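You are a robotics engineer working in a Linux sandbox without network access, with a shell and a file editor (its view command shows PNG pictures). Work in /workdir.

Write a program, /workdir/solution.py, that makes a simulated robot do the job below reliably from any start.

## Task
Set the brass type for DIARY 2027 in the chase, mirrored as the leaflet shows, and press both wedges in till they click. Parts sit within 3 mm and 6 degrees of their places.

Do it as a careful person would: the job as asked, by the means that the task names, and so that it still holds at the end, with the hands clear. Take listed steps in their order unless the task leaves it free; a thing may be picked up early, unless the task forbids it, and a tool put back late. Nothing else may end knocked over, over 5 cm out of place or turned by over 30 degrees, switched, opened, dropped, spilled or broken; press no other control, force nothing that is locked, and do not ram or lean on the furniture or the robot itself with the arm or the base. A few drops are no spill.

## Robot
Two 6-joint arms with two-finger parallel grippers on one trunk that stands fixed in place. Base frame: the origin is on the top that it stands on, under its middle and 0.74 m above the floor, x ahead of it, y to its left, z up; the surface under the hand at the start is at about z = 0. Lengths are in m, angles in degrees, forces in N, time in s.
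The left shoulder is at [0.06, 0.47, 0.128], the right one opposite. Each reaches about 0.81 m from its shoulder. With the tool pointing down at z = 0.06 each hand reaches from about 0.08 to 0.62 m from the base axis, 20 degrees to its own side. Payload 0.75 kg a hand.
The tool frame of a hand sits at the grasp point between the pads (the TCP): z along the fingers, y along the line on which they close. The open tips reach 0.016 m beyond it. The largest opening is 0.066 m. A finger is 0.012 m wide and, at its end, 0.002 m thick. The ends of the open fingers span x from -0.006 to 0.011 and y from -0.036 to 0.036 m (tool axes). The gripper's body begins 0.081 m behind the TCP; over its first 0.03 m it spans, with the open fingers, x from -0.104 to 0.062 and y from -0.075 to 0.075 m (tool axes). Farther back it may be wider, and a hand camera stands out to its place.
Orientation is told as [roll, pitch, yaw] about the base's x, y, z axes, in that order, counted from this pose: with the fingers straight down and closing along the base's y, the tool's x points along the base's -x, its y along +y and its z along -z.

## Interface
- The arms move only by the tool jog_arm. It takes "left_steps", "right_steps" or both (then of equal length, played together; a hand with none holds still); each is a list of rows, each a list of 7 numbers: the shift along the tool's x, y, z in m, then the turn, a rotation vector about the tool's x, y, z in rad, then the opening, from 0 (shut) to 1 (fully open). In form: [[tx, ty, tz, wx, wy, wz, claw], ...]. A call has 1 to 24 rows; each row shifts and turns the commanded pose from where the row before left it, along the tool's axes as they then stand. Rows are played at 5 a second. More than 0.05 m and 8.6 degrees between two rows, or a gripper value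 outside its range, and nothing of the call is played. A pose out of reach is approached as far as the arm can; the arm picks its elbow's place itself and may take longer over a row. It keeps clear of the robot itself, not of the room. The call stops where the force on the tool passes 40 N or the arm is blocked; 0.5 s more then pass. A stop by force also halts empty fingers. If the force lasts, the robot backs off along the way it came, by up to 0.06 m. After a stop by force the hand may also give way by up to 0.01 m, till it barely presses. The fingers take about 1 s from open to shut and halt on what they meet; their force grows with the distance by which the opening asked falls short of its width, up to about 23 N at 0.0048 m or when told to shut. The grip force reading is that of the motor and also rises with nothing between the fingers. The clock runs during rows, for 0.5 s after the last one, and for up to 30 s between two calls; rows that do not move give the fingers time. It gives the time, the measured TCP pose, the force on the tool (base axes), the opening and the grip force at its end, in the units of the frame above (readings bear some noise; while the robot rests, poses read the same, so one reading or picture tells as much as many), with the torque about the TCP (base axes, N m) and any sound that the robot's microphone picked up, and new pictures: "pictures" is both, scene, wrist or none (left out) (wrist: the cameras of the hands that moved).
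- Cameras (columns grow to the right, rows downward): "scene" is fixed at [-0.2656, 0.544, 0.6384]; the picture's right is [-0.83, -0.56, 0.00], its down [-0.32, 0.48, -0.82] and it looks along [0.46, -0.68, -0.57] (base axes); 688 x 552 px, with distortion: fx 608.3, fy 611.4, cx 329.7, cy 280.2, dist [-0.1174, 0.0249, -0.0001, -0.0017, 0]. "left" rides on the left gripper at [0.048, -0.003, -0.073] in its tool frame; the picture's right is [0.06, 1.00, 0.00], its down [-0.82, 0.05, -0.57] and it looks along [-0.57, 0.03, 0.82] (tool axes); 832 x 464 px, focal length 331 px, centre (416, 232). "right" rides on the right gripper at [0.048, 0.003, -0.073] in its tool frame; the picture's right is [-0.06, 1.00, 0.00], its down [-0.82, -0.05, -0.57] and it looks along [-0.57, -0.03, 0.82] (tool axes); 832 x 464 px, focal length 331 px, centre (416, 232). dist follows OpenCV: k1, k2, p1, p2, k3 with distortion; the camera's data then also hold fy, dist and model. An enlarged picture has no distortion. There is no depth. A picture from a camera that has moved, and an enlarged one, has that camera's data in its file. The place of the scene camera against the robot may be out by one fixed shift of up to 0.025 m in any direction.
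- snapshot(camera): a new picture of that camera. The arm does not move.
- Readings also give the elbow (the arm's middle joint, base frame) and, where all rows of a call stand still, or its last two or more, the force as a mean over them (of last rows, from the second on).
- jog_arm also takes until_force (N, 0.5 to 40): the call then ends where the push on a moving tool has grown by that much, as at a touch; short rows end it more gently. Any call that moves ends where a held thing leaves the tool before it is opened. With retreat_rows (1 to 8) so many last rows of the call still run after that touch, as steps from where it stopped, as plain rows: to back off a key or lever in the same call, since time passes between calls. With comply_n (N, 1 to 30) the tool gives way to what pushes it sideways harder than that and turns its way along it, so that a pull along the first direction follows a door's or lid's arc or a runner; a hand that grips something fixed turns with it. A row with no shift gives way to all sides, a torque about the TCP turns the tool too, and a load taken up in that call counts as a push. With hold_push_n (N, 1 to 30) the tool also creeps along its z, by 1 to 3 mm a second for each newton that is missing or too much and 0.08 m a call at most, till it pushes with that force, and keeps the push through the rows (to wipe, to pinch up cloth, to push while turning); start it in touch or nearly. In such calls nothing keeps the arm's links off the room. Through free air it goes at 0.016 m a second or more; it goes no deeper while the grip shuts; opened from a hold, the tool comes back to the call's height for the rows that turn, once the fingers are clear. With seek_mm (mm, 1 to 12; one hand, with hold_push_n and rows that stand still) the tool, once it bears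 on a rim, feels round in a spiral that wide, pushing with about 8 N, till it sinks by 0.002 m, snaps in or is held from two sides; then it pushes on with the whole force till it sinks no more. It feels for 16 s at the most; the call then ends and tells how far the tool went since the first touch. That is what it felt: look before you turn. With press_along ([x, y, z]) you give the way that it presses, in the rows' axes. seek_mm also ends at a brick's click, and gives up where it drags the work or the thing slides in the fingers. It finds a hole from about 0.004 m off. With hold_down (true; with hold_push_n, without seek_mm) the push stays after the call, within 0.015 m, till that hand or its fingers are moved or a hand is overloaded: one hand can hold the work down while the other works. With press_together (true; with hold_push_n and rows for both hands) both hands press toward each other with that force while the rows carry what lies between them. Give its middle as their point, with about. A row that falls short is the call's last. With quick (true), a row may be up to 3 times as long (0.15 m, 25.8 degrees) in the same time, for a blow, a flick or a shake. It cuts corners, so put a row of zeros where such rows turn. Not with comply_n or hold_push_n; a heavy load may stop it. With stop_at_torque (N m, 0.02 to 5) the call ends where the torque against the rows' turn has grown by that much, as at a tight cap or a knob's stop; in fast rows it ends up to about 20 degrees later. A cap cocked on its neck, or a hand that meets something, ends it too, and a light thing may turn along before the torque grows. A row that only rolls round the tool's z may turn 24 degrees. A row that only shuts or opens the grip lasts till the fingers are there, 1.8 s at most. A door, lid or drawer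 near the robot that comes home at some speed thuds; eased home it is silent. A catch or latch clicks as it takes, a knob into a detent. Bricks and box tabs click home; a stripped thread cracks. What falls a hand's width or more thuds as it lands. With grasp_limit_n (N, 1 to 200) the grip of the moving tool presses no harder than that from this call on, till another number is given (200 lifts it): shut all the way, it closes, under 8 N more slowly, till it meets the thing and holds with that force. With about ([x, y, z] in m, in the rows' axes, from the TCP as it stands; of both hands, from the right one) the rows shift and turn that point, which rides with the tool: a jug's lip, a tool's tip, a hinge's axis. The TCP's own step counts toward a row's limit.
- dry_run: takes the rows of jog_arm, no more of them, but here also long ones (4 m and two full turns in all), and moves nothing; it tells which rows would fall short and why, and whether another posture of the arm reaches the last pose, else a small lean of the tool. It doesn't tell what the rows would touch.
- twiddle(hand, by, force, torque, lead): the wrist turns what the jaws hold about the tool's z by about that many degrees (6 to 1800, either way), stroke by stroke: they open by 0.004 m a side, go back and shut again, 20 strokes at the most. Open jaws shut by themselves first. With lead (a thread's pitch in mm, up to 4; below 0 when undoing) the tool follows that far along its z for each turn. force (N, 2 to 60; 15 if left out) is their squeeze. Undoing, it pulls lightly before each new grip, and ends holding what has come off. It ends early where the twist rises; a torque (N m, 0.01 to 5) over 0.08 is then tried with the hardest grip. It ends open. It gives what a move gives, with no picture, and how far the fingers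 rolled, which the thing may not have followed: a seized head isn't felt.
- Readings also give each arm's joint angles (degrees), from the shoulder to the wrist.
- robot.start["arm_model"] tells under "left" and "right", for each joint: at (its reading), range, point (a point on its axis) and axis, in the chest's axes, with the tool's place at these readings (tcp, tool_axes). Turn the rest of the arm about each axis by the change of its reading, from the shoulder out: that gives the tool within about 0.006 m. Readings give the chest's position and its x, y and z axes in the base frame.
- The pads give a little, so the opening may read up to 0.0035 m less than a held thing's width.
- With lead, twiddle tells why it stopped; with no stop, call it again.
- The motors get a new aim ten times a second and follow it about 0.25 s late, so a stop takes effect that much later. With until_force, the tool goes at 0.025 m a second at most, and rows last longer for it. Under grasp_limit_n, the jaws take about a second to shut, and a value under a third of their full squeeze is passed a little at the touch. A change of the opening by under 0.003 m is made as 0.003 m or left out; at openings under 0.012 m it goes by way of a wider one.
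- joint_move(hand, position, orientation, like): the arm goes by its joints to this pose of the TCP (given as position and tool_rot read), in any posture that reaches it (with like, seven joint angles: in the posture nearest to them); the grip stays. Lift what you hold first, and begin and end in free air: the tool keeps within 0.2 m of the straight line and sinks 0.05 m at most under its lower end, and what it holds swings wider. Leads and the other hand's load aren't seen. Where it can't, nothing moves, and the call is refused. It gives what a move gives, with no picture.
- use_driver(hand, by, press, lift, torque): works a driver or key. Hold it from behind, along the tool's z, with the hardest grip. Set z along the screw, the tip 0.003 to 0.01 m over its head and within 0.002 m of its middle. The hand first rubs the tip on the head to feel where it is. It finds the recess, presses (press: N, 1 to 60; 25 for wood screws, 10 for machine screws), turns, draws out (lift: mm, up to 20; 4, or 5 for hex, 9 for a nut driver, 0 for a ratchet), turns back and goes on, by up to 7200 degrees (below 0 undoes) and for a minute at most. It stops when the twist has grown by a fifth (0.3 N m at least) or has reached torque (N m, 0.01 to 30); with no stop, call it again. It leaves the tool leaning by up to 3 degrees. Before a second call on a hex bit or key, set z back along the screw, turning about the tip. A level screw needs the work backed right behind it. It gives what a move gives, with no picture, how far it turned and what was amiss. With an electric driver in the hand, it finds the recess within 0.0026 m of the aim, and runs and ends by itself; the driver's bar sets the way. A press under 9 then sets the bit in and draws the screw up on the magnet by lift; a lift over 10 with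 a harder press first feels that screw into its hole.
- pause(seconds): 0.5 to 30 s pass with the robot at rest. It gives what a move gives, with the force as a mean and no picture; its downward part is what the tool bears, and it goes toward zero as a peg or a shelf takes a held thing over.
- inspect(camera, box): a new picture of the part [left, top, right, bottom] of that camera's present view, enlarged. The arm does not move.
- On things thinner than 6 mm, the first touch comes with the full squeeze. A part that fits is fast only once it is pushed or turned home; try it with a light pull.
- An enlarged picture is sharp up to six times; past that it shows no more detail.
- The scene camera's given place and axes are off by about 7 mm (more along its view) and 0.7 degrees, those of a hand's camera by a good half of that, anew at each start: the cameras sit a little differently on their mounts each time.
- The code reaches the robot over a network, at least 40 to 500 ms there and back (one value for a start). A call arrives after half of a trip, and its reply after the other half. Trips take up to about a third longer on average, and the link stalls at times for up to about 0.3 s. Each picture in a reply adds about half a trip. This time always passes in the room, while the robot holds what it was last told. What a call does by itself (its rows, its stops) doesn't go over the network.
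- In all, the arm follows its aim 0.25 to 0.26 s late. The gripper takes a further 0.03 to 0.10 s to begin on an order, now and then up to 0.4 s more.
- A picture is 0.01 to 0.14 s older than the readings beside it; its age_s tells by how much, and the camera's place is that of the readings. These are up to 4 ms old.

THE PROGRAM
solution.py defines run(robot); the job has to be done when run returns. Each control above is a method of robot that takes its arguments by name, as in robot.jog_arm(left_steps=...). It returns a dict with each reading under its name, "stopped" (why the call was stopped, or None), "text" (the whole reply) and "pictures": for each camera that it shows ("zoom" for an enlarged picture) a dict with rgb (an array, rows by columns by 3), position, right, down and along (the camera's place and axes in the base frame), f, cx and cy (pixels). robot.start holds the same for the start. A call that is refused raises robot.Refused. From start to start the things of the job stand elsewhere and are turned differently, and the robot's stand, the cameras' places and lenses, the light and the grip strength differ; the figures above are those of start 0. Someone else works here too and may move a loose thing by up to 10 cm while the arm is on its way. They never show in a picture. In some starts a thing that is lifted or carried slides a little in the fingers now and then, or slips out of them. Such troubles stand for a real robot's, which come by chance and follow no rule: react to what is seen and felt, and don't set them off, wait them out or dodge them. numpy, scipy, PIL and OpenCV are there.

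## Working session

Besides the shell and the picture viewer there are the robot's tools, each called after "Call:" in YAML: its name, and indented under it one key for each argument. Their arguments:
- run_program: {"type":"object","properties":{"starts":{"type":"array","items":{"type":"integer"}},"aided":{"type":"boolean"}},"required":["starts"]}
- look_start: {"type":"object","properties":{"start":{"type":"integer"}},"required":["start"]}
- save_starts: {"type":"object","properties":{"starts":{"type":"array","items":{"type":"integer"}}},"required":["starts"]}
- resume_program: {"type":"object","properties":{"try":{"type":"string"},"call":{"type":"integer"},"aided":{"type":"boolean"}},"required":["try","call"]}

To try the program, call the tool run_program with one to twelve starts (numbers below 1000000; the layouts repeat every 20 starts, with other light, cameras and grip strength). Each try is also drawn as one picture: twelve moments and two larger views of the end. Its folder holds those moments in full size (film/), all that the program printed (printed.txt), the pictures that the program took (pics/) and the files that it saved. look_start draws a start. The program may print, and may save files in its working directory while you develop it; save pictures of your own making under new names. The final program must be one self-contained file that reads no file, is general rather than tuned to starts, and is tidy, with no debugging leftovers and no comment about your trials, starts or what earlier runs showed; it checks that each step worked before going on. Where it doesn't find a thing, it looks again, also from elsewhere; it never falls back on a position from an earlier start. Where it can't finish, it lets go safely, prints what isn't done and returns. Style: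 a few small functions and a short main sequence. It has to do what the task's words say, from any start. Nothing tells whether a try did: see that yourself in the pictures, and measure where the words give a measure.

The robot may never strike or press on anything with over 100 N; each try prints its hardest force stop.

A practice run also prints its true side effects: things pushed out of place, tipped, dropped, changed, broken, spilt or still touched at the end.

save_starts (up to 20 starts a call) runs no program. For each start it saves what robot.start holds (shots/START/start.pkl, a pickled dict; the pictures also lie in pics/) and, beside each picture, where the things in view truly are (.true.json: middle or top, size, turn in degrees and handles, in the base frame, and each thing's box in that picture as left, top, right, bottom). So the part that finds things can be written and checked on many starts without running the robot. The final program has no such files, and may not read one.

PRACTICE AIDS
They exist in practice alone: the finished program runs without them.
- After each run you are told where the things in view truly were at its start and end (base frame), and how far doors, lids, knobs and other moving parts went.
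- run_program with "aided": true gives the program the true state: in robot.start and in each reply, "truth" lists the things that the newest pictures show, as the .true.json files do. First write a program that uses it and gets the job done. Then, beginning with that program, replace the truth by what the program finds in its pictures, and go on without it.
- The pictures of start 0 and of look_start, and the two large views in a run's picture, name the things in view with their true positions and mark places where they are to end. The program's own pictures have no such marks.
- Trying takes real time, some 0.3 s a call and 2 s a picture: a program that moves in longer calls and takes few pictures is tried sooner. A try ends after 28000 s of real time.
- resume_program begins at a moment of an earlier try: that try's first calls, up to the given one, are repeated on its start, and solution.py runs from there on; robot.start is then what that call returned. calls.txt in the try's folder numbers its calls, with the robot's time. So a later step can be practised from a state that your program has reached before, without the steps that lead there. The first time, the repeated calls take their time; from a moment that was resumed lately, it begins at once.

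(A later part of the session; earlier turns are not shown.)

```bash
cd /workdir && cat parts/$(ls parts | sed -n 1p) parts/$(ls parts | sed -n 2p)
```

```text
"""Sets DIARY 2027 in the chase and locks both lines with their wedges."""
import collections
import contextlib
import functools
import itertools
from types import SimpleNamespace

import cv2
import numpy as np
from numpy.linalg import norm
from scipy.optimize import least_squares
from scipy.spatial import ConvexHull
from scipy.spatial.transform import Rotation


# ---------------------------------------------------------------- geometry

MM = 1e-3
DEG = np.pi / 180
X, Y, Z = np.eye(3)


def pose(rotation=np.eye(3), position=(0, 0, 0)):
    matrix = np.zeros(np.shape(rotation)[:-2] + (4, 4))
    matrix[..., :3, :3], matrix[..., :3, 3], matrix[..., 3, 3] = rotation, position, 1
    return matrix


def rotation_of(vector):
    return cv2.Rodrigues(np.asarray(vector, float))[0]


def vector_of(matrix):
    return Rotation.from_matrix(matrix[:3, :3]).as_rotvec()


def shift(x=0.0, y=0.0, z=0.0):
    return pose(position=(x, y, z))


def turn(axis, angle):
    return pose(rotation_of(axis * angle))


def inverse(matrix):
    return np.linalg.inv(matrix)


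def apply(matrix, points):
    return np.asarray(points) @ matrix[:3, :3].T + matrix[:3, 3]


def nudge(matrix, step):
    """Shifts a pose by step[:3] and turns it about its own origin by step[3:]."""
    return pose(rotation_of(step[3:]) @ matrix[:3, :3], matrix[:3, 3] + step[:3])


def step_between(a, b):
    return np.r_[b[:3, 3] - a[:3, 3], vector_of(b @ inverse(a))]


def gap_between(a, b):
    step = step_between(a, b)
    return norm(step[:3]), norm(step[3:])


def unit(vectors):
    return vectors / np.maximum(norm(vectors, axis=-1, keepdims=True), 1e-12)


def heading(matrix):
    return np.arctan2(matrix[1, 0], matrix[0, 0])


def corners(low, high):
    return np.array(list(itertools.product(*zip(low, high))))
```

```bash
cd /workdir && cat parts/20_shapes.py parts/30_fit.py parts/40_kinematics.py
```

```text
# ---------------------------------------------------------------- shapes

ANY = np.zeros(3)
DARKER = np.array([-0.4, -0.4, -0.2])
LESS_RED = np.array([-1.0, 1.0, 0.0])
CHASE_HALF = np.array([70.5, 48, 10]) * MM
CHASE_BARS = np.array([(-70.5, -54.5, -48, 48), (54.5, 70.5, -48, 48), (-54.5, 54.5, -48, -36),
                       (-54.5, 54.5, -10, 10), (-54.5, 54.5, 36, 48)]) * MM
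SLOT_END, SLOT_SIDE, SLOT_FLOOR, RIM = 54.5 * MM, 23 * MM, 10 * MM, 20 * MM
LINES = {SLOT_SIDE: ("D", "I", "A", "R", "Y"), -SLOT_SIDE: ("2", "0", "2", "7", "quad")}


def edge_rows(a, b, left, right, outline, crease, length, weight=1.0):
    """Cuts an edge into short pieces.

    Seen from outside, the face with the normal `left` lies to the left of a -> b. `outline` and
    `crease` say how the colour changes on leaving that face, when one face or both are in view.
    """
    a, b = np.asarray(a, float), np.asarray(b, float)
    count = max(1, round(norm(b - a) / length))
    along = (b - a) / count
    return [np.r_[a + along * (k + 0.5), along, left, right, outline, crease, weight * min(1, norm(along) / length)]
            for k in range(count)]


def ring(points):
    return zip(points, np.roll(points, -1, 0))


def rectangle(x0, x1, y0, y1, z):
    return np.array([[x0, y0, z], [x1, y0, z], [x1, y1, z], [x0, y1, z]])


def flat_edges(points, contrast, length, weight=1.0):
    return [row for a, b in ring(points) for row in edge_rows(a, b, Z, Z, contrast, contrast, length, weight)]


def chase_shape():
    """The top of the chase: two end bars, three long bars and the HEAD label."""
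    bevel = np.array([1, -1, 1, -1]) * 0.45 * MM
    rows = flat_edges(rectangle(-30, 30, 37, 47, 20.1) * MM, LESS_RED, 5 * MM)
    for bar in CHASE_BARS:
        rows += flat_edges(rectangle(*bar + bevel, RIM), DARKER, 7 * MM)
    return SimpleNamespace(edges=np.array(rows), faint=0.02, slack=0.2 * MM)


def solid_edges(points, outline, crease, length, weight=1.0):
    """The edges of the convex body that has these corners."""
    hull = ConvexHull(points)
    normals = hull.equations[:, :3]
    rows = []
    for face, others in enumerate(hull.neighbors):
        for k, other in enumerate(others):
            if other > face and normals[face] @ normals[other] < 0.999:
                a, b = points[np.delete(hull.simplices[face], k)]
                if np.cross(normals[face], b - a) @ (points[hull.simplices[face, k]] - a) < 0:
                    a, b = b, a
                rows += edge_rows(a, b, normals[face], normals[other], outline, crease, length, weight)
    return rows


def type_shape(name):
    rings = [np.array([point.split(",") for point in text.split()], float) / 10 for text in FACES[name].split("/")]
    half = np.array([round(np.ptp(rings[0][:, 0]) * 2) / 4 + 1.5, 12.5, 11.5]) * MM
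    face, shoulder = 11.5 * MM, 10 * MM
    rows = []
    for a, b in itertools.chain(*[ring(points * MM) for points in rings]):
        wall = unit(np.cross(np.r_[b - a, 0], Z))
        rows += edge_rows(np.r_[a, face], np.r_[b, face], Z, wall, DARKER, DARKER, 3 * MM)
        rows += edge_rows(np.r_[b, shoulder], np.r_[a, shoulder], wall, wall, DARKER, DARKER, 3 * MM, 0.3)
    x, y = half[:2] / MM - [0.3, 0.1]
    body = np.r_[rectangle(-x, x, -y, y, 9.5), rectangle(-x, x, -y, y, -10.7),
                 rectangle(0.8 - x, x - 0.8, 0.8 - y, y - 0.8, -11.5)] * MM
    rows += solid_edges(body, ANY, ANY, 4 * MM, 0.6)
    turns = [0, np.pi] if name in "I0" else [0]
    return SimpleNamespace(edges=np.array(rows), faint=0.03, slack=0.16 * MM, half=half, rings=rings,
                           twins=[turn(Z, angle) for angle in turns], core=(body[4] + 0.4 * MM, body[2] - 0.3 * MM))


def quad_shape():
    half = np.array([12, 12.5, 10]) * MM
    rows = solid_edges(corners(-half, half), ANY, ANY, 4 * MM)
    return SimpleNamespace(edges=np.array(rows), faint=0.008, slack=0.2 * MM, half=half,
                           twins=[np.eye(4)] + [turn(axis, np.pi) for axis in (X, Y, Z)])


def wedge_shape():
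    body = np.r_[rectangle(-7, 7, -12.5, 12.5, 13), rectangle(-7, 7, -12.5, 12.5, -6),
                 rectangle(-3.5, 3.5, -11.65, 11.65, -13)] * MM
    edges = np.array(solid_edges(body, LESS_RED, ANY, 2.5 * MM))
    return SimpleNamespace(edges=edges, faint=0.02, slack=0.12 * MM, half=np.array([7, 12.5, 13]) * MM,
                           twins=[np.eye(4), turn(Z, np.pi)])


def finger_shape(opening):
    """The outline of both fingertips as a hand's camera sees it, about the middle of the tips."""
    outline = np.array([[-14.1, 2.5, -25], [-5.1, 0, 0], [5.1, 0, 0], [5.1, 1.5, 0], [8.9, 10.5, -20]]) * MM
    rows = []
    for side in (1, -1):
        points = (outline + [0, opening / 2 - 0.15 * MM, 0]) * [1, side, 1]
        for a, b, weight in zip(points, points[1:], (0.5, 2, 2, 0.2)):
            rows += edge_rows(a, b, X - Z, X - Z, side * DARKER, side * DARKER, 2 * MM, weight)
    return SimpleNamespace(edges=np.array(rows), faint=0.05, slack=0.1 * MM)


SHAPES = {name: type_shape(name) for name in FACES}
SHAPES.update(quad=quad_shape(), wedge=wedge_shape(), chase=chase_shape())
SHAPES["brass"] = SimpleNamespace(half=np.full(3, 13 * MM))  # a type whose face has not been read


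# ---------------------------------------------------------------- fitting shapes to pictures

class View:
    """A hand camera's picture, its colours as log ratios, and that camera's pose in the base frame."""

    def __init__(self, picture, camera):
        self.rgb, self.f, self.camera = picture["rgb"], picture["f"], camera
        self.centre = np.array([picture["cx"], picture["cy"]]) - 0.5
        self.smooth = cv2.GaussianBlur(self.rgb.astype(np.float32), (0, 0), 0.7)
        self.log = np.log(self.smooth + 20)
        self.free = np.ones(self.rgb.shape[:2], np.uint8)
        ratios = -np.diff(np.log(cv2.GaussianBlur(self.smooth, (0, 0), 0.7) + 8), axis=2)
        neutral = (np.abs(ratios).max(2) < 0.22) & (self.smooth[..., 1] > 65)
        cast = np.median(ratios[neutral][::7], axis=0) if neutral.sum() > 3000 else 0
        self.redness, self.yellowness = np.moveaxis(ratios - cast, 2, 0)
        self.grey = np.maximum(np.abs(self.redness), np.abs(self.yellowness)) < 0.2
        self.brass, self.red = self.yellowness - self.redness > 0.24, self.redness - 0.6 * self.yellowness > 0.42

    def pixel(self, points):
        """Pixels of points that are given in the camera's frame."""
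        return points[..., :2] / np.maximum(points[..., 2:], 1e-4) * self.f + self.centre

    def on_plane(self, pixels, height):
        flat = (np.asarray(pixels, float) - self.centre) / self.f
        rays = np.concatenate([flat, np.ones_like(flat[..., :1])], -1) @ self.camera[:3, :3].T
        eye = self.camera[:3, 3]
        return eye + rays * (height - eye[2]) / np.minimum(rays[..., 2:], -1e-3)

    def shows(self, spot, radius):
        """Tells whether a cube about a point of the base frame is all in the free part of the picture."""
        pixels = self.pixel(apply(inverse(self.camera), spot + corners([-radius] * 3, [radius] * 3)))
        return sample(self.free, np.clip(pixels, -9, 9999), cv2.INTER_NEAREST).all()

    def fill(self, mask, points, value):
        """Paints on a mask the outline round some points of the camera's frame."""
        cv2.fillConvexPoly(mask, cv2.convexHull(self.pixel(points).astype(np.int32)), value)


def sample(image, pixels, mode=cv2.INTER_LINEAR):
    grid = pixels.reshape(len(pixels), -1, 2).astype(np.float32)
    return cv2.remap(image, grid, None, mode).reshape(pixels.shape[:-1] + image.shape[2:])


def behind(points, box):
    """Tells which points of the camera's frame lie behind a box (pose, low, high)."""
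    to_box = inverse(box[0])
    eye = to_box[:3, 3]
    rays = apply(to_box, points) - eye + 1e-12
    crossings = np.array([(box[1] - eye) / rays, (box[2] - eye) / rays])
    enter, leave = crossings.min(0).max(1), crossings.max(0).min(1)
    return (enter < leave) & (enter < 1) & (leave > 0)


def visible_edges(view, shape, place, boxes):
    """Gives the middles, picture tangents, expected contrasts and weights of the edges in view."""
    middle, along, left, right, outline, crease = shape.edges[:, :18].reshape(-1, 6, 3).transpose(1, 0, 2)
    sight = unit(inverse(place)[:3, 3] - middle)
    sees_left, sees_right = (left * sight).sum(1) > 0.03, (right * sight).sum(1) > 0.03
    contrast = np.where((sees_left & sees_right)[:, None], crease, outline * np.where(sees_left, 1, -1)[:, None])
    points = apply(place, middle)
    tangent = view.pixel(apply(place, middle + along / 2)) - view.pixel(apply(place, middle - along / 2))
    keep = (sees_left | sees_right) & (points[:, 2] > 0.02) & (norm(tangent, axis=1) > 0.4)
    keep &= sample(view.free, view.pixel(points), cv2.INTER_NEAREST) > 0
    for box in list(boxes) + ([(place, *shape.core)] if hasattr(shape, "core") else []):
        keep &= ~behind(points, box)
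    return points[keep], tangent[keep], contrast[keep], shape.edges[keep, 18]


def edge_peaks(view, pixels, tangent, normal, contrast, reach, faint):
    """Looks across each edge for the steps in the picture that could be it."""
    pitch = max(0.5, reach / 30)
    across = np.arange(-int(reach / pitch) - 3, int(reach / pitch) + 4) * pitch
    grid = (pixels[:, None, None] + across[:, None, None] * normal[:, None, None]
            + np.linspace(-0.42, 0.42, 7)[:, None] * tangent[:, None, None])
    light = ((sample(view.smooth, grid) + 20) ** 2).mean(2)
    slope = np.gradient(light, pitch, axis=1) / cv2.blur(2 * light, (int(14 / pitch) | 1, 1))
    slope -= 0.7 * cv2.blur(slope, (int(12 / pitch) | 1, 1))
    energy = cv2.GaussianBlur((slope ** 2).mean(2), (int(4 / pitch) | 1, 1), 1 / pitch)
    signed = np.maximum((slope * contrast[:, None]).sum(2), 0)
    response = np.where(contrast.any(1)[:, None], signed, np.sqrt(energy))
    clear = cv2.erode(sample(view.free, grid, cv2.INTER_NEAREST).min(2), np.ones((1, 7), np.uint8))
    before, here, after = response[:, :-2], response[:, 1:-1], response[:, 2:]
    strength = here / (here + faint) * ((here > before) & (here >= after)) * clear[:, 1:-1]
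    offset = across[1:-1] + pitch * 0.5 * (before - after) / np.minimum(before - 2 * here + after, -1e-9)
    best = np.argsort(-strength, axis=1)[:, :5]
    return np.take_along_axis(offset, best, 1), np.take_along_axis(strength, best, 1) ** 2


def consensus(offset, strength, weight, jacobian, prior, pull, reach, floor, tries):
    """Finds, from many starts, the step of the pose that puts most edges on a peak."""
    rng = np.random.default_rng(0)
    spread = np.linalg.inv(prior + jacobian.T @ jacobian / len(jacobian) / (0.35 * reach) ** 2 * 3)
    steps = rng.multivariate_normal(np.zeros(6), spread, tries, method="cholesky")
    steps[0] = 0
    outer = (jacobian[:, :, None] * jacobian[:, None]).reshape(-1, 36)
    for width in np.geomspace(max(0.3 * reach, floor), floor, 7).tolist() + [floor] * 2:
        miss = offset - (steps @ jacobian.T)[..., None]
        fit = strength / (1 + (miss / width) ** 2) ** 2
        pick = fit.argmax(2)
        trust = fit.max(2) * weight / width ** 2
        aim = offset[np.arange(len(offset)), pick]
        information = (trust @ outer).reshape(-1, 6, 6) + prior
        steps = np.linalg.solve(information, ((trust * aim) @ jacobian + prior @ pull)[..., None])[..., 0]
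    support = (fit.max(2) * weight).sum(1)
    best = np.argmax(support - 0.5 * np.einsum("mi,ij,mj->m", steps - pull, prior, steps - pull))
    return steps[best], support[best], information[best]


def fit_shape(view, shape, guess, reach=3 * MM, spread=(10 * MM, 6 * DEG), boxes=(), tries=24):
    """Refines the pose of a shape in the camera's frame until its edges lie on those in the picture."""
    prior = np.diag(1 / np.repeat(spread, 3) ** 2) if np.size(spread) == 2 else spread
    found = SimpleNamespace(pose=guess, score=0.0, seen=0.0, information=prior)
    for reach in (reach, max(reach / 3, 0.8 * MM), 0.6 * MM):
        points, tangent, contrast, weight = visible_edges(view, shape, found.pose, boxes)
        if len(points) < 8:
            found.score = 0.0
            break
        normal = unit(tangent[:, ::-1] * [-1, 1])
        scale = view.f / points[:, 2].mean()
        pixels = max(reach * scale, 3.0)
        offset, strength = edge_peaks(view, view.pixel(points), tangent, normal, contrast, pixels, shape.faint)
        slope = np.c_[normal, -(normal * points[:, :2]).sum(1) / points[:, 2]] * view.f / points[:, 2:]
        jacobian = np.c_[slope, np.cross(points - found.pose[:3, 3], slope)]
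        step, support, found.information = consensus(
            offset, strength, weight, jacobian, prior, step_between(found.pose, guess),
            pixels, max(1.0, shape.slack * scale), tries)
        found.pose, found.score, found.seen = nudge(found.pose, step), support / weight.sum(), weight.sum()
        tries = max(1, tries // 4)
    return found


# ---------------------------------------------------------------- kinematics

UPPER_ARM, KINK, FOREARM, WRIST = np.hypot(0.3, 0.06), np.arctan2(0.06, 0.3), 0.3, 0.1997
JOINT_LOW = np.radians([-150, -95, 31, -110, 14, -168])
JOINT_HIGH = np.radians([150, 66, 168, 110, 121, 168])
JOINT_STIFFNESS = np.array([200, 200, 200, 60, 100, 60])
DOWN = np.diag([-1.0, 1.0, -1.0])
FULL_OPENING = 66 * MM
TIP = shift(3.5 * MM, 0, 15.7 * MM)


def spin(axis, angles):
    """Rotation matrices about one of the three axes, for an array of angles."""
    i, j = (axis + 1) % 3, (axis + 2) % 3
    matrices = np.zeros(np.shape(angles) + (3, 3))
    matrices[..., axis, axis] = 1
    matrices[..., i, i] = matrices[..., j, j] = np.cos(angles)
    matrices[..., j, i] = np.sin(angles)
    matrices[..., i, j] = -np.sin(angles)
    return matrices


def forward(joints, shoulder):
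    """Gives the tool's pose and the elbow's position."""
    q = np.moveaxis(joints, -1, 0)
    elbow = shoulder + (spin(2, q[0]) @ spin(1, q[1] + KINK))[..., 2] * UPPER_ARM
    forearm = spin(2, q[0]) @ spin(1, q[1] + q[2])
    axes = forearm @ spin(2, q[3]) @ spin(1, q[4]) @ spin(2, q[5])
    return pose(axes, elbow + forearm[..., 2] * FOREARM + axes[..., 2] * WRIST), elbow


def backward(tool, shoulder):
    """Gives the joints for a tool pose; out of reach, the elbow comes out straight."""
    x, y, z = np.moveaxis(tool[..., :3, 3] - WRIST * tool[..., :3, 2] - shoulder, -1, 0)
    cosine = (x * x + y * y + z * z - UPPER_ARM ** 2 - FOREARM ** 2) / (2 * UPPER_ARM * FOREARM)
    bend = np.arccos(np.clip(cosine, -1, 1))
    lean = np.arctan2(np.hypot(x, y), z) - np.arctan2(FOREARM * np.sin(bend), UPPER_ARM + FOREARM * np.cos(bend))
    waist = np.arctan2(y, x)
    m = np.swapaxes(spin(2, waist) @ spin(1, lean + bend), -1, -2) @ tool[..., :3, :3]
    return np.stack([waist, lean - KINK, bend + KINK, np.arctan2(m[..., 1, 2], m[..., 0, 2]),
                     np.arccos(np.clip(m[..., 2, 2], -1, 1)), np.arctan2(m[..., 2, 1], -m[..., 2, 0])], -1)


def leeway(joints):
    """The angle that is left to the nearest joint limit."""
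    return np.minimum(joints - JOINT_LOW, JOINT_HIGH - joints).min(-1)


def eased(count):
    return (1 - np.cos(np.linspace(0, np.pi, count + 1)[1:])) / 2
```

```bash
cd /workdir && cat parts/45_room.py parts/50_arm.py parts/60_chase.py
```

```text
# ---------------------------------------------------------------- keeping clear of things

def block(frame, half, radius=0.0):
    """An obstacle: a box about a pose, rounded off by a radius."""
    return SimpleNamespace(pose=frame, half=np.array(half, float), radius=radius)


def fixtures():
    """The table, the post in the middle of the robot and the two arm bases with their rear housings."""
    blocks = [block(shift(0.3, 0, -0.5), [1, 1, 0.5]), block(shift(0, 0, 0.03), [0, 0, 0.045], 0.047),
              block(shift(0, 0, 0.1) @ turn(Y, -18 * DEG) @ shift(z=0.3), [0, 0, 0.3], 0.03)]
    for y in (0.47, -0.47):
        blocks += [block(shift(0.06, y, 0.06), [0, 0, 0.06], 0.065), block(shift(0.06, y), [0, 0, 0], 0.09),
                   block(shift(-0.045, y), [0.045, 0.09, 0.04])]
    return blocks


def base_margins():
    """The space round the arm bases into which the robot may refuse to move a hand."""
    return [block(shift(0.072, y), [0.079, 0.089, 0.084], 0.016) for y in (0.47, -0.47)]


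def finger_section(height):
    """How far a finger extends along x and y, at a height above its end (mm)."""
    return (-5.1 - 0.36 * height, 5.1 + 0.19 * height), (0.1 * height, min(1.5 + 0.5 * height, 42))


def balls_in(low, high, radius):
    axes = [np.linspace(a + radius, b - radius, int((b - a) / radius / 1.8) + 1) for a, b in zip(low, high)]
    return [[*centre, radius + 4] for centre in itertools.product(*axes)]


@functools.lru_cache
def hand_balls(opening):
    """Balls (x, y, z, radius) that fill the hand, in the grip's frame."""
    balls = (balls_in([-33, -75, -130], [27, 75, -95], 14) + balls_in([-107, -38, -155], [-25, 38, -97], 14)
             + balls_in([22, -24, -130], [59, 24, -86], 12) + [[0, 0, z, 42] for z in (-150, -185, -216)])
    for height in (0, 3, 6, 10, 15, 20, 26, 33, 41, 50, 60, 72, 85):
        (x0, x1), (y0, y1) = finger_section(height)
        radius = 0.12 * height
        xs, ys = np.linspace(x0 + radius, x1 - radius, 3), (y0 + radius, y1 - radius)
        for x, y, side in itertools.product(xs, ys, (1, -1)):
            balls.append([x, side * (opening / MM / 2 + y), -height, radius])
    return np.array(balls) * MM


def distances(points, radii, blocks, far=30 * MM):
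    """How far each ball is from the nearest block, up to `far`."""
    nearest = np.full(points.shape[:-1], far)
    radii = np.broadcast_to(radii, nearest.shape)
    low, high = points.reshape(-1, 3).min(0), points.reshape(-1, 3).max(0)
    for item in blocks:
        extent = np.abs(item.pose[:3, :3]) @ item.half + item.radius + far
        centre = item.pose[:3, 3]
        if np.all(centre + extent + radii.max() > low) and np.all(centre - extent - radii.max() < high):
            near = points[..., 2] - radii < centre[2] + extent[2]
            outside = np.abs((points[near] - centre) @ item.pose[:3, :3]) - item.half
            distance = norm(np.maximum(outside, 0), axis=1) + np.minimum(outside.max(1), 0)
            nearest[near] = np.minimum(nearest[near], distance - item.radius - radii[near])
    return nearest


def hand_clearance(grips, opening, blocks, load=np.zeros((0, 4))):
    balls = np.r_[hand_balls(opening), load]
    points = balls[:, :3] @ np.swapaxes(grips[:, :3, :3], 1, 2) + grips[:, None, :3, 3]
    return distances(points, balls[:, 3], blocks).min(1)


def forearm_clearance(arm, joints, blocks):
    tools, elbows = forward(joints + arm.offsets, arm.shoulder)
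    wrists = tools[:, :3, 3] - WRIST * tools[:, :3, 2]
    return distances(np.linspace(elbows, wrists, 6), 0.04, blocks).min(0)


def clearance(arm, joints, blocks):
    load = np.zeros((0, 4))
    if arm.held:
        half = SHAPES[arm.held.name].half
        load = np.c_[apply(arm.in_hand, corners(-half, half)), np.full(8, 2 * MM)]
    hand = hand_clearance(arm.grip(joints), arm.opening, blocks, load)
    return np.minimum(hand, forearm_clearance(arm, joints, blocks))


def route(arm, goal, blocks):
    """Gives joint angles to sweep through, ending at the goal, that keep the arm clear."""
    start = arm.joints
    margins = np.minimum(clearance(arm, np.array([start, goal]), blocks) - 2 * MM, 15 * MM)

    def passable(way):
        path = np.concatenate([np.linspace(a, b, int(np.abs(b - a).max() / (2.5 * DEG)) + 3)
                               for a, b in zip([start] + way, way)])
        spots = arm.grip(path)[:, :3, 3]
        needed = np.min([margin + 0.1 * norm(spots - end, axis=1) for margin, end in zip(margins, spots[[0, -1]])], 0)
        return (leeway(path).min() > min(0, *leeway(path[[0, -1]])) - 2 * DEG
                and np.all(clearance(arm, path, blocks) >= np.minimum(needed, 15 * MM)))

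    def ways():
        yield [goal]
        for rise in (0.03, 0.06, 0.1, 0.15):
            lifted = [arm.solve(shift(z=rise) @ arm.grip(joints)) for joints in (start, goal)]
            yield [(start + goal + lifted[0] + lifted[1]) / 4 - [0, rise, 0, 0, 0, 0], goal]
            yield lifted + [goal]
        rng = np.random.default_rng(0)
        for scale in np.linspace(0.1, 0.5, 200):
            yield [start + (goal - start) * part + rng.normal(0, scale, 6) for part in (0.2, 0.8)] + [goal]

    for way in ways():
        if passable(way):
            return way
    raise Trouble(f"no clear way for the {arm.name} arm")


# ---------------------------------------------------------------- the arms

class Trouble(Exception):
    """A step did not go as planned."""


def tool_steps(joints, shoulder):
    """The shifts and turns, in the tool's axes, that lead through a list of joint angles."""
    tools = forward(joints, shoulder)[0]
    return np.array([np.r_[step[:3, 3], vector_of(step)] for step in inverse(tools[:-1]) @ tools[1:]])


def lag_causes(joints, sense):
    """For each joint: a constant, the torque of the arm's weight, the sense of its last move, and their product."""
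    tools, elbows = forward(joints + 1e-4 * np.eye(7, 6), 0)
    moment = elbows[:, 2] + tools[:, 2] @ [-0.018, 0, -0.228, 1.5]
    torque = 9.8 * (moment[:6] - moment[6]) / 1e-4
    return np.c_[np.ones(6), torque, sense, sense * np.abs(torque)]


class Lag:
    """Learns, with a Kalman filter, how far weight and friction leave each joint off its command."""

    def __init__(self):
        self.terms = np.radians([[0, 0, -0.12, 0], [0.1, -0.15, -0.5, -0.07], [0, -0.12, -0.25, -0.05],
                                 [0, -0.4, -0.1, -0.05], [0, -0.3, -0.2, 0], [0, 0, -0.1, 0]])
        self.doubt = np.tile(np.diag(np.radians([0.3, 0.03, 0.15, 0.02]) ** 2), (6, 1, 1))
        self.joints, self.sense, self.leftover = np.zeros((3, 6))

    def expected(self, joints, sense):
        nearness = (sense == self.sense) * np.exp(-np.abs(joints - self.joints) / DEG)
        return (lag_causes(joints, sense) * self.terms).sum(1) + nearness * self.leftover

    def learn(self, joints, sense, lag):
        causes = lag_causes(joints, sense) * np.abs(sense)[:, None]
        self.doubt[:, 0, 0] += (0.06 * DEG) ** 2 + (0.005 * (joints - self.joints)) ** 2
        spread = np.einsum("jab,jb->ja", self.doubt, causes)
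        gain = spread / ((causes * spread).sum(1) + (0.22 * DEG) ** 2)[:, None]
        self.terms += gain * np.clip(lag - (causes * self.terms).sum(1), -DEG, DEG)[:, None]
        self.doubt -= gain[:, :, None] * spread[:, None]
        self.joints, self.sense, self.leftover = joints, sense, lag - (causes * self.terms).sum(1)


class Arm:
    """One arm. Its poses are those of the grip: the middle between the ends of the two fingers."""

    def __init__(self, robot, name):
        self.robot, self.name, self.side = robot, name, 1 if name == "left" else -1
        self.shoulder = np.array([0.06, 0.47 * self.side, 0.128])
        self.offsets, self.tip = np.zeros(6), TIP
        self.lag, self.barred = Lag(), []
        self.opening, self.held, self.synced, self.clicks = FULL_OPENING, None, False, 0
        self.read(robot.start)
        self.command = self.joints.copy()
        picture = robot.start["pictures"][name]
        axes = np.c_[picture["right"], picture["down"], picture["along"]]
        self.mount = inverse(self.grip()) @ pose(Rotation.from_matrix(axes).as_matrix(), picture["position"])
        self.focal, self.frame = picture["f"], np.array(picture["rgb"].shape[1::-1])

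    def read(self, reply):
        self.reply = reply
        axes = Rotation.from_euler("xyz", reply[self.name + "_tool_rot"], degrees=True).as_matrix() @ DOWN
        self.joints = backward(pose(axes, reply[self.name + "_position"]), self.shoulder)
        self.width = reply[self.name + "_grip_width"]
        self.force = np.array(reply.get(self.name + "_mean force", reply[self.name + "_force"]))
        self.clicks += any(sound in str(reply.get("heard")) for sound in ("snap", "click"))

    def leans(self):
        return self.force[2] > 7

    def grip(self, joints=None):
        return forward((self.joints if joints is None else joints) + self.offsets, self.shoulder)[0] @ self.tip

    def solve(self, grip):
        return backward(grip @ inverse(self.tip), self.shoulder) - self.offsets

    def spare(self, joints):
        """The angle that is left to the joint limits, and to postures that the arm has failed to reach."""
        return np.min([leeway(joints)] + [np.abs(joints - other).max(-1) - 8 * DEG for other in self.barred], 0)

    def allowed(self, grips, opening):
        """Asks the robot whether it would take the grip through these poses, coming from above."""
        way_in = np.linspace(self.command, self.solve(shift(z=50 * MM) @ grips[0]), 8)
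        rows = np.insert(tool_steps(np.r_[way_in, self.solve(grips)], self.shoulder), 6, opening / FULL_OPENING, axis=1)
        with contextlib.suppress(self.robot.Refused):
            return "fall short" not in self.robot.dry_run(**{self.name + "_steps": rows.tolist()})["text"]

    def sync(self):
        """Makes the commanded pose known again by a joint move to a pose just above the present one."""
        joints = np.clip(self.joints - [0, 2 * DEG, 0, 0, 0, 0], JOINT_LOW, JOINT_HIGH)
        tool = forward(joints, self.shoulder)[0]
        like = np.insert(np.degrees(joints) * [-self.side, 1, 1, -self.side, 1, -self.side], 2, 0)
        angles = Rotation.from_matrix(tool[:3, :3] @ DOWN).as_euler("xyz", degrees=True)
        with contextlib.suppress(self.robot.Refused):
            self.read(self.robot.joint_move(hand=self.name, position=tool[:3, 3].tolist(), orientation=angles.tolist(),
                                            like=like.tolist()))
            self.command, self.synced = joints, not self.reply["stopped"]

    def play(self, commands):
        """Sends commanded joint angles as rows of tool steps."""
        rows = []
        for aim in commands:
            count = int((np.abs(aim - self.command) / np.radians([3, 3, 3.5, 6, 6, 8])).max()) + 1
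            while True:
                steps = tool_steps(np.linspace(self.command, aim, count + 1), self.shoulder)
                if norm(steps[:, :3], axis=1).max() < 0.048 and norm(steps[:, 3:], axis=1).max() < 8.4 * DEG:
                    break
                count += 1
            rows += steps.tolist()
            self.command = aim
        rows = [row + [self.opening / FULL_OPENING] for row in rows + [[0.0] * 6] * 2]
        for part in np.array_split(rows, (len(rows) + 23) // 24):
            self.read(self.robot.jog_arm(**{self.name + "_steps": part.tolist()}))
            short = "out of reach" in self.reply["text"]
            if short:
                self.barred.append(self.command)
            if short or self.reply["stopped"]:
                self.command, self.synced = self.joints, False
                raise Trouble(f"the {self.name} arm did not get there: {self.reply['stopped'] or 'out of reach'}")

    def follow(self, path, free=True):
        """Moves through joint angles, leading each joint by the lag that it shows in free air."""
        commands, command, last, sense = [], self.command, self.joints, np.zeros(6)
        for joints in path:
            moves = np.abs(joints - last) > 0.025 * DEG
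            sense = np.where(moves, np.sign(joints - last), sense)
            command = np.where(moves, joints - self.lag.expected(joints, sense), command)
            last = np.where(moves, joints, last)
            commands.append(command)
        self.play(commands)
        if free and not self.leans():
            self.lag.learn(self.joints, sense, self.joints - self.command)

    def sweep(self, goal, pace=1.0):
        """Goes straight through joint space, starting and ending gently."""
        gap = goal - self.joints
        rows = max((np.abs(gap) / np.radians([2, 2, 2.3, 4, 4, 5])).max() / pace, 1)
        self.follow(self.joints + eased(int(np.ceil(rows)))[:, None] * gap)

    def slide(self, goal, stride=8 * MM, free=True):
        """Moves the grip along a straight line."""
        start = self.grip()
        step = step_between(start, goal)
        count = int(np.ceil(max(norm(step[:3]) / stride, norm(step[3:]) / (3 * DEG), 1)))
        self.follow(self.solve(np.array([nudge(start, step * part) for part in eased(count)])), free=free)

    def settle(self, goal, tolerance=1.2 * MM):
        """Slides to a pose and corrects what the joints' friction leaves over."""
        for _ in range(5):
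            self.slide(goal)
            error = step_between(self.grip(), goal)
            if self.leans() and error[2] < -2.5 * MM:
                raise Trouble(f"the {self.name} hand has come down on something")
            if norm(error * [1, 1, 0.7, 0.02, 0.02, 0.03]) < tolerance:
                break

    def push(self, grip, force):
        """Loads the soft joints so that the grip, resting on something in this pose, pushes with a force."""
        joints = self.solve(grip)
        torques = (self.grip(joints + 1e-4 * np.eye(6))[:, :3, 3] - grip[:3, 3]) @ force / 1e-4
        self.play([joints - self.lag.expected(joints, np.sign(torques)) + torques / JOINT_STIFFNESS])

    def open(self, opening):
        if opening != self.opening:
            self.opening = opening
            self.play([])

    def look(self, zoom=1, middle=(416, 116)):
        if zoom == 1:
            picture = self.robot.snapshot(camera=self.name)["pictures"][self.name]
        else:
            size = np.rint(self.frame / zoom)
            low = np.rint(np.clip(np.array(middle) - size / 2, 0, self.frame - size))
            picture = self.robot.inspect(camera=self.name, box=np.r_[low, low + size].astype(int).tolist())
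            picture = picture["pictures"]["zoom"]
        view = View(picture, self.grip() @ self.mount)
        view.arm, view.joints, view.width = self, self.joints, self.width
        self.orient(view)
        return view

    def orient(self, view):
        """Gives a view its camera's pose and blanks the fingers, by the present calibration."""
        view.camera = self.grip(view.joints) @ self.mount
        view.free[:] = 1
        finger = np.array([[x, y, -up] for up in (0, 70) for x, y in itertools.product(*finger_section(up))])
        finger = (finger[:, None] + corners([-0.5, -0.3, 0], [0.5, 0.5, 0.5])).reshape(-1, 3) * MM
        for side in (1, -1):
            view.fill(view.free, apply(inverse(self.mount), (finger + Y * view.width / 2) * [1, side, 1]), 0)

    def aimed(self, target, distance, axes, row=90):
        """The grip's poses, one for each set of axes, that have a target in the free part of the picture."""
        sight = unit(np.array([0, row - self.frame[1] / 2, self.focal])) * distance
        return pose(axes, target - axes @ apply(self.mount, sight))


# ---------------------------------------------------------------- finding the chase, calibrating on it

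def blobs(mask, smallest):
    """The pixels (column, row) of each patch of a mask."""
    _, labels, stats, _ = cv2.connectedComponentsWithStats(mask.astype(np.uint8))
    return [np.argwhere(labels[y:y + h, x:x + w] == k)[:, ::-1] + [x, y]
            for k, (x, y, w, h, area) in enumerate(stats) if k and area >= smallest]


def oblong(points):
    """The middle, the long and short side and the heading of the rectangle round some points."""
    middle, sides, angle = cv2.minAreaRect((points[:, :2] / MM).astype(np.float32))
    return np.array(middle) * MM, max(sides) * MM, min(sides) * MM, (angle + 90 * (sides[1] > sides[0])) * DEG


def doubt(view, flat, height, tilt, yaw):
    """Turns the doubts about a pose in the base frame into a prior in the camera's frame."""
    axes = np.kron(np.eye(2), view.camera[:3, :3])
    return axes.T @ np.diag(1 / np.array([flat, flat, height, tilt, tilt, yaw]) ** 2) @ axes


def spot_chase(view):
    """Finds the chase by its red label; gives the best fit in the camera's frame, or None."""
    red = (view.redness - 0.6 * view.yellowness > 0.36) & (view.free > 0)
    gap = int(view.f / view.camera[2, 3] * 5 * MM) | 1
    fits = []
    for pixels in blobs(cv2.morphologyEx(red.astype(np.uint8), cv2.MORPH_CLOSE, np.ones((gap, gap))), 60):
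        middle, long, short, along = oblong(view.on_plane(pixels, 20 * MM))
        if 45 * MM < long < 78 * MM and 6 * MM < short < 16 * MM:
            for yaw in (along, along + np.pi):
                guess = inverse(view.camera) @ shift(*middle) @ turn(Z, yaw) @ shift(y=-42 * MM)
                guess[:3, 3] *= np.clip(59.5 * MM / long, 0.9, 1.1)
                rough = fit_shape(view, SHAPES["chase"], guess, 7 * MM, (15 * MM, 4 * DEG), tries=60)
                fits.append(fit_shape(view, SHAPES["chase"], rough.pose, 2 * MM))
    return max((fit for fit in fits if fit.score > 0.3 and fit.seen > 70), key=lambda fit: fit.score * fit.seen,
               default=None)


def locate_fingers(arm, views):
    """Finds where the camera sits against the fingertips."""
    fingers, fits = finger_shape(FULL_OPENING), []
    for view in views:
        view.free[:] = 1
        fits.append(fit_shape(view, fingers, inverse(arm.mount), 9 * MM, (6 * MM, 0.3 * DEG), tries=200))
    fits = sorted(fits, key=lambda fit: -fit.score)[:len(fits) // 2 + 1]
    steps = [step_between(fits[0].pose, fit.pose) for fit in fits]
    arm.mount = inverse(nudge(fits[0].pose, np.median(steps, axis=0)))
    for view in views:
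        arm.orient(view)


def solve_offsets(arms, sightings, chase):
    """Finds the joint offsets that make all sightings of the chase agree; gives its pose and their misfits."""
    sizes = np.r_[np.radians([2.5, 1.5, 1.5, 5, 3, 5]), [0.7 * MM] * 3, [0.3 * DEG] * 3]
    floor = np.diag(np.r_[0.25 * MM, 0.25 * MM, 0.5 * MM, 0.6 * DEG, 0.6 * DEG, 0.15 * DEG] ** 2)
    weights = [np.linalg.cholesky(np.linalg.inv(4 * np.linalg.inv(fit.information) + floor)).T for _, fit in sightings]

    def adopt(values):
        for arm, errors in zip(arms, values[3:].reshape(len(arms), -1) * sizes):
            arm.offsets, arm.tip = errors[:6], nudge(TIP, errors[6:])
        return nudge(chase, np.r_[values[:2] * 0.05, 0, 0, 0, values[2] * 0.2])

    def misfits(values):
        where = adopt(values)
        return np.array([weight @ step_between(fit.pose, inverse(view.arm.grip(view.joints) @ view.arm.mount) @ where)
                         for (view, fit), weight in zip(sightings, weights)])

    values, trust = np.zeros(3 + len(sizes) * len(arms)), np.ones((len(sightings), 1))
    for _ in range(5):
        values = least_squares(lambda v: np.r_[(misfits(v) * trust).ravel(), v], values, max_nfev=4).x
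        errors = norm(misfits(values), axis=1)
        trust = 1 / np.sqrt(1 + (errors[:, None] / max(3, 0.7 * np.median(errors))) ** 2)
    return adopt(values), errors
```

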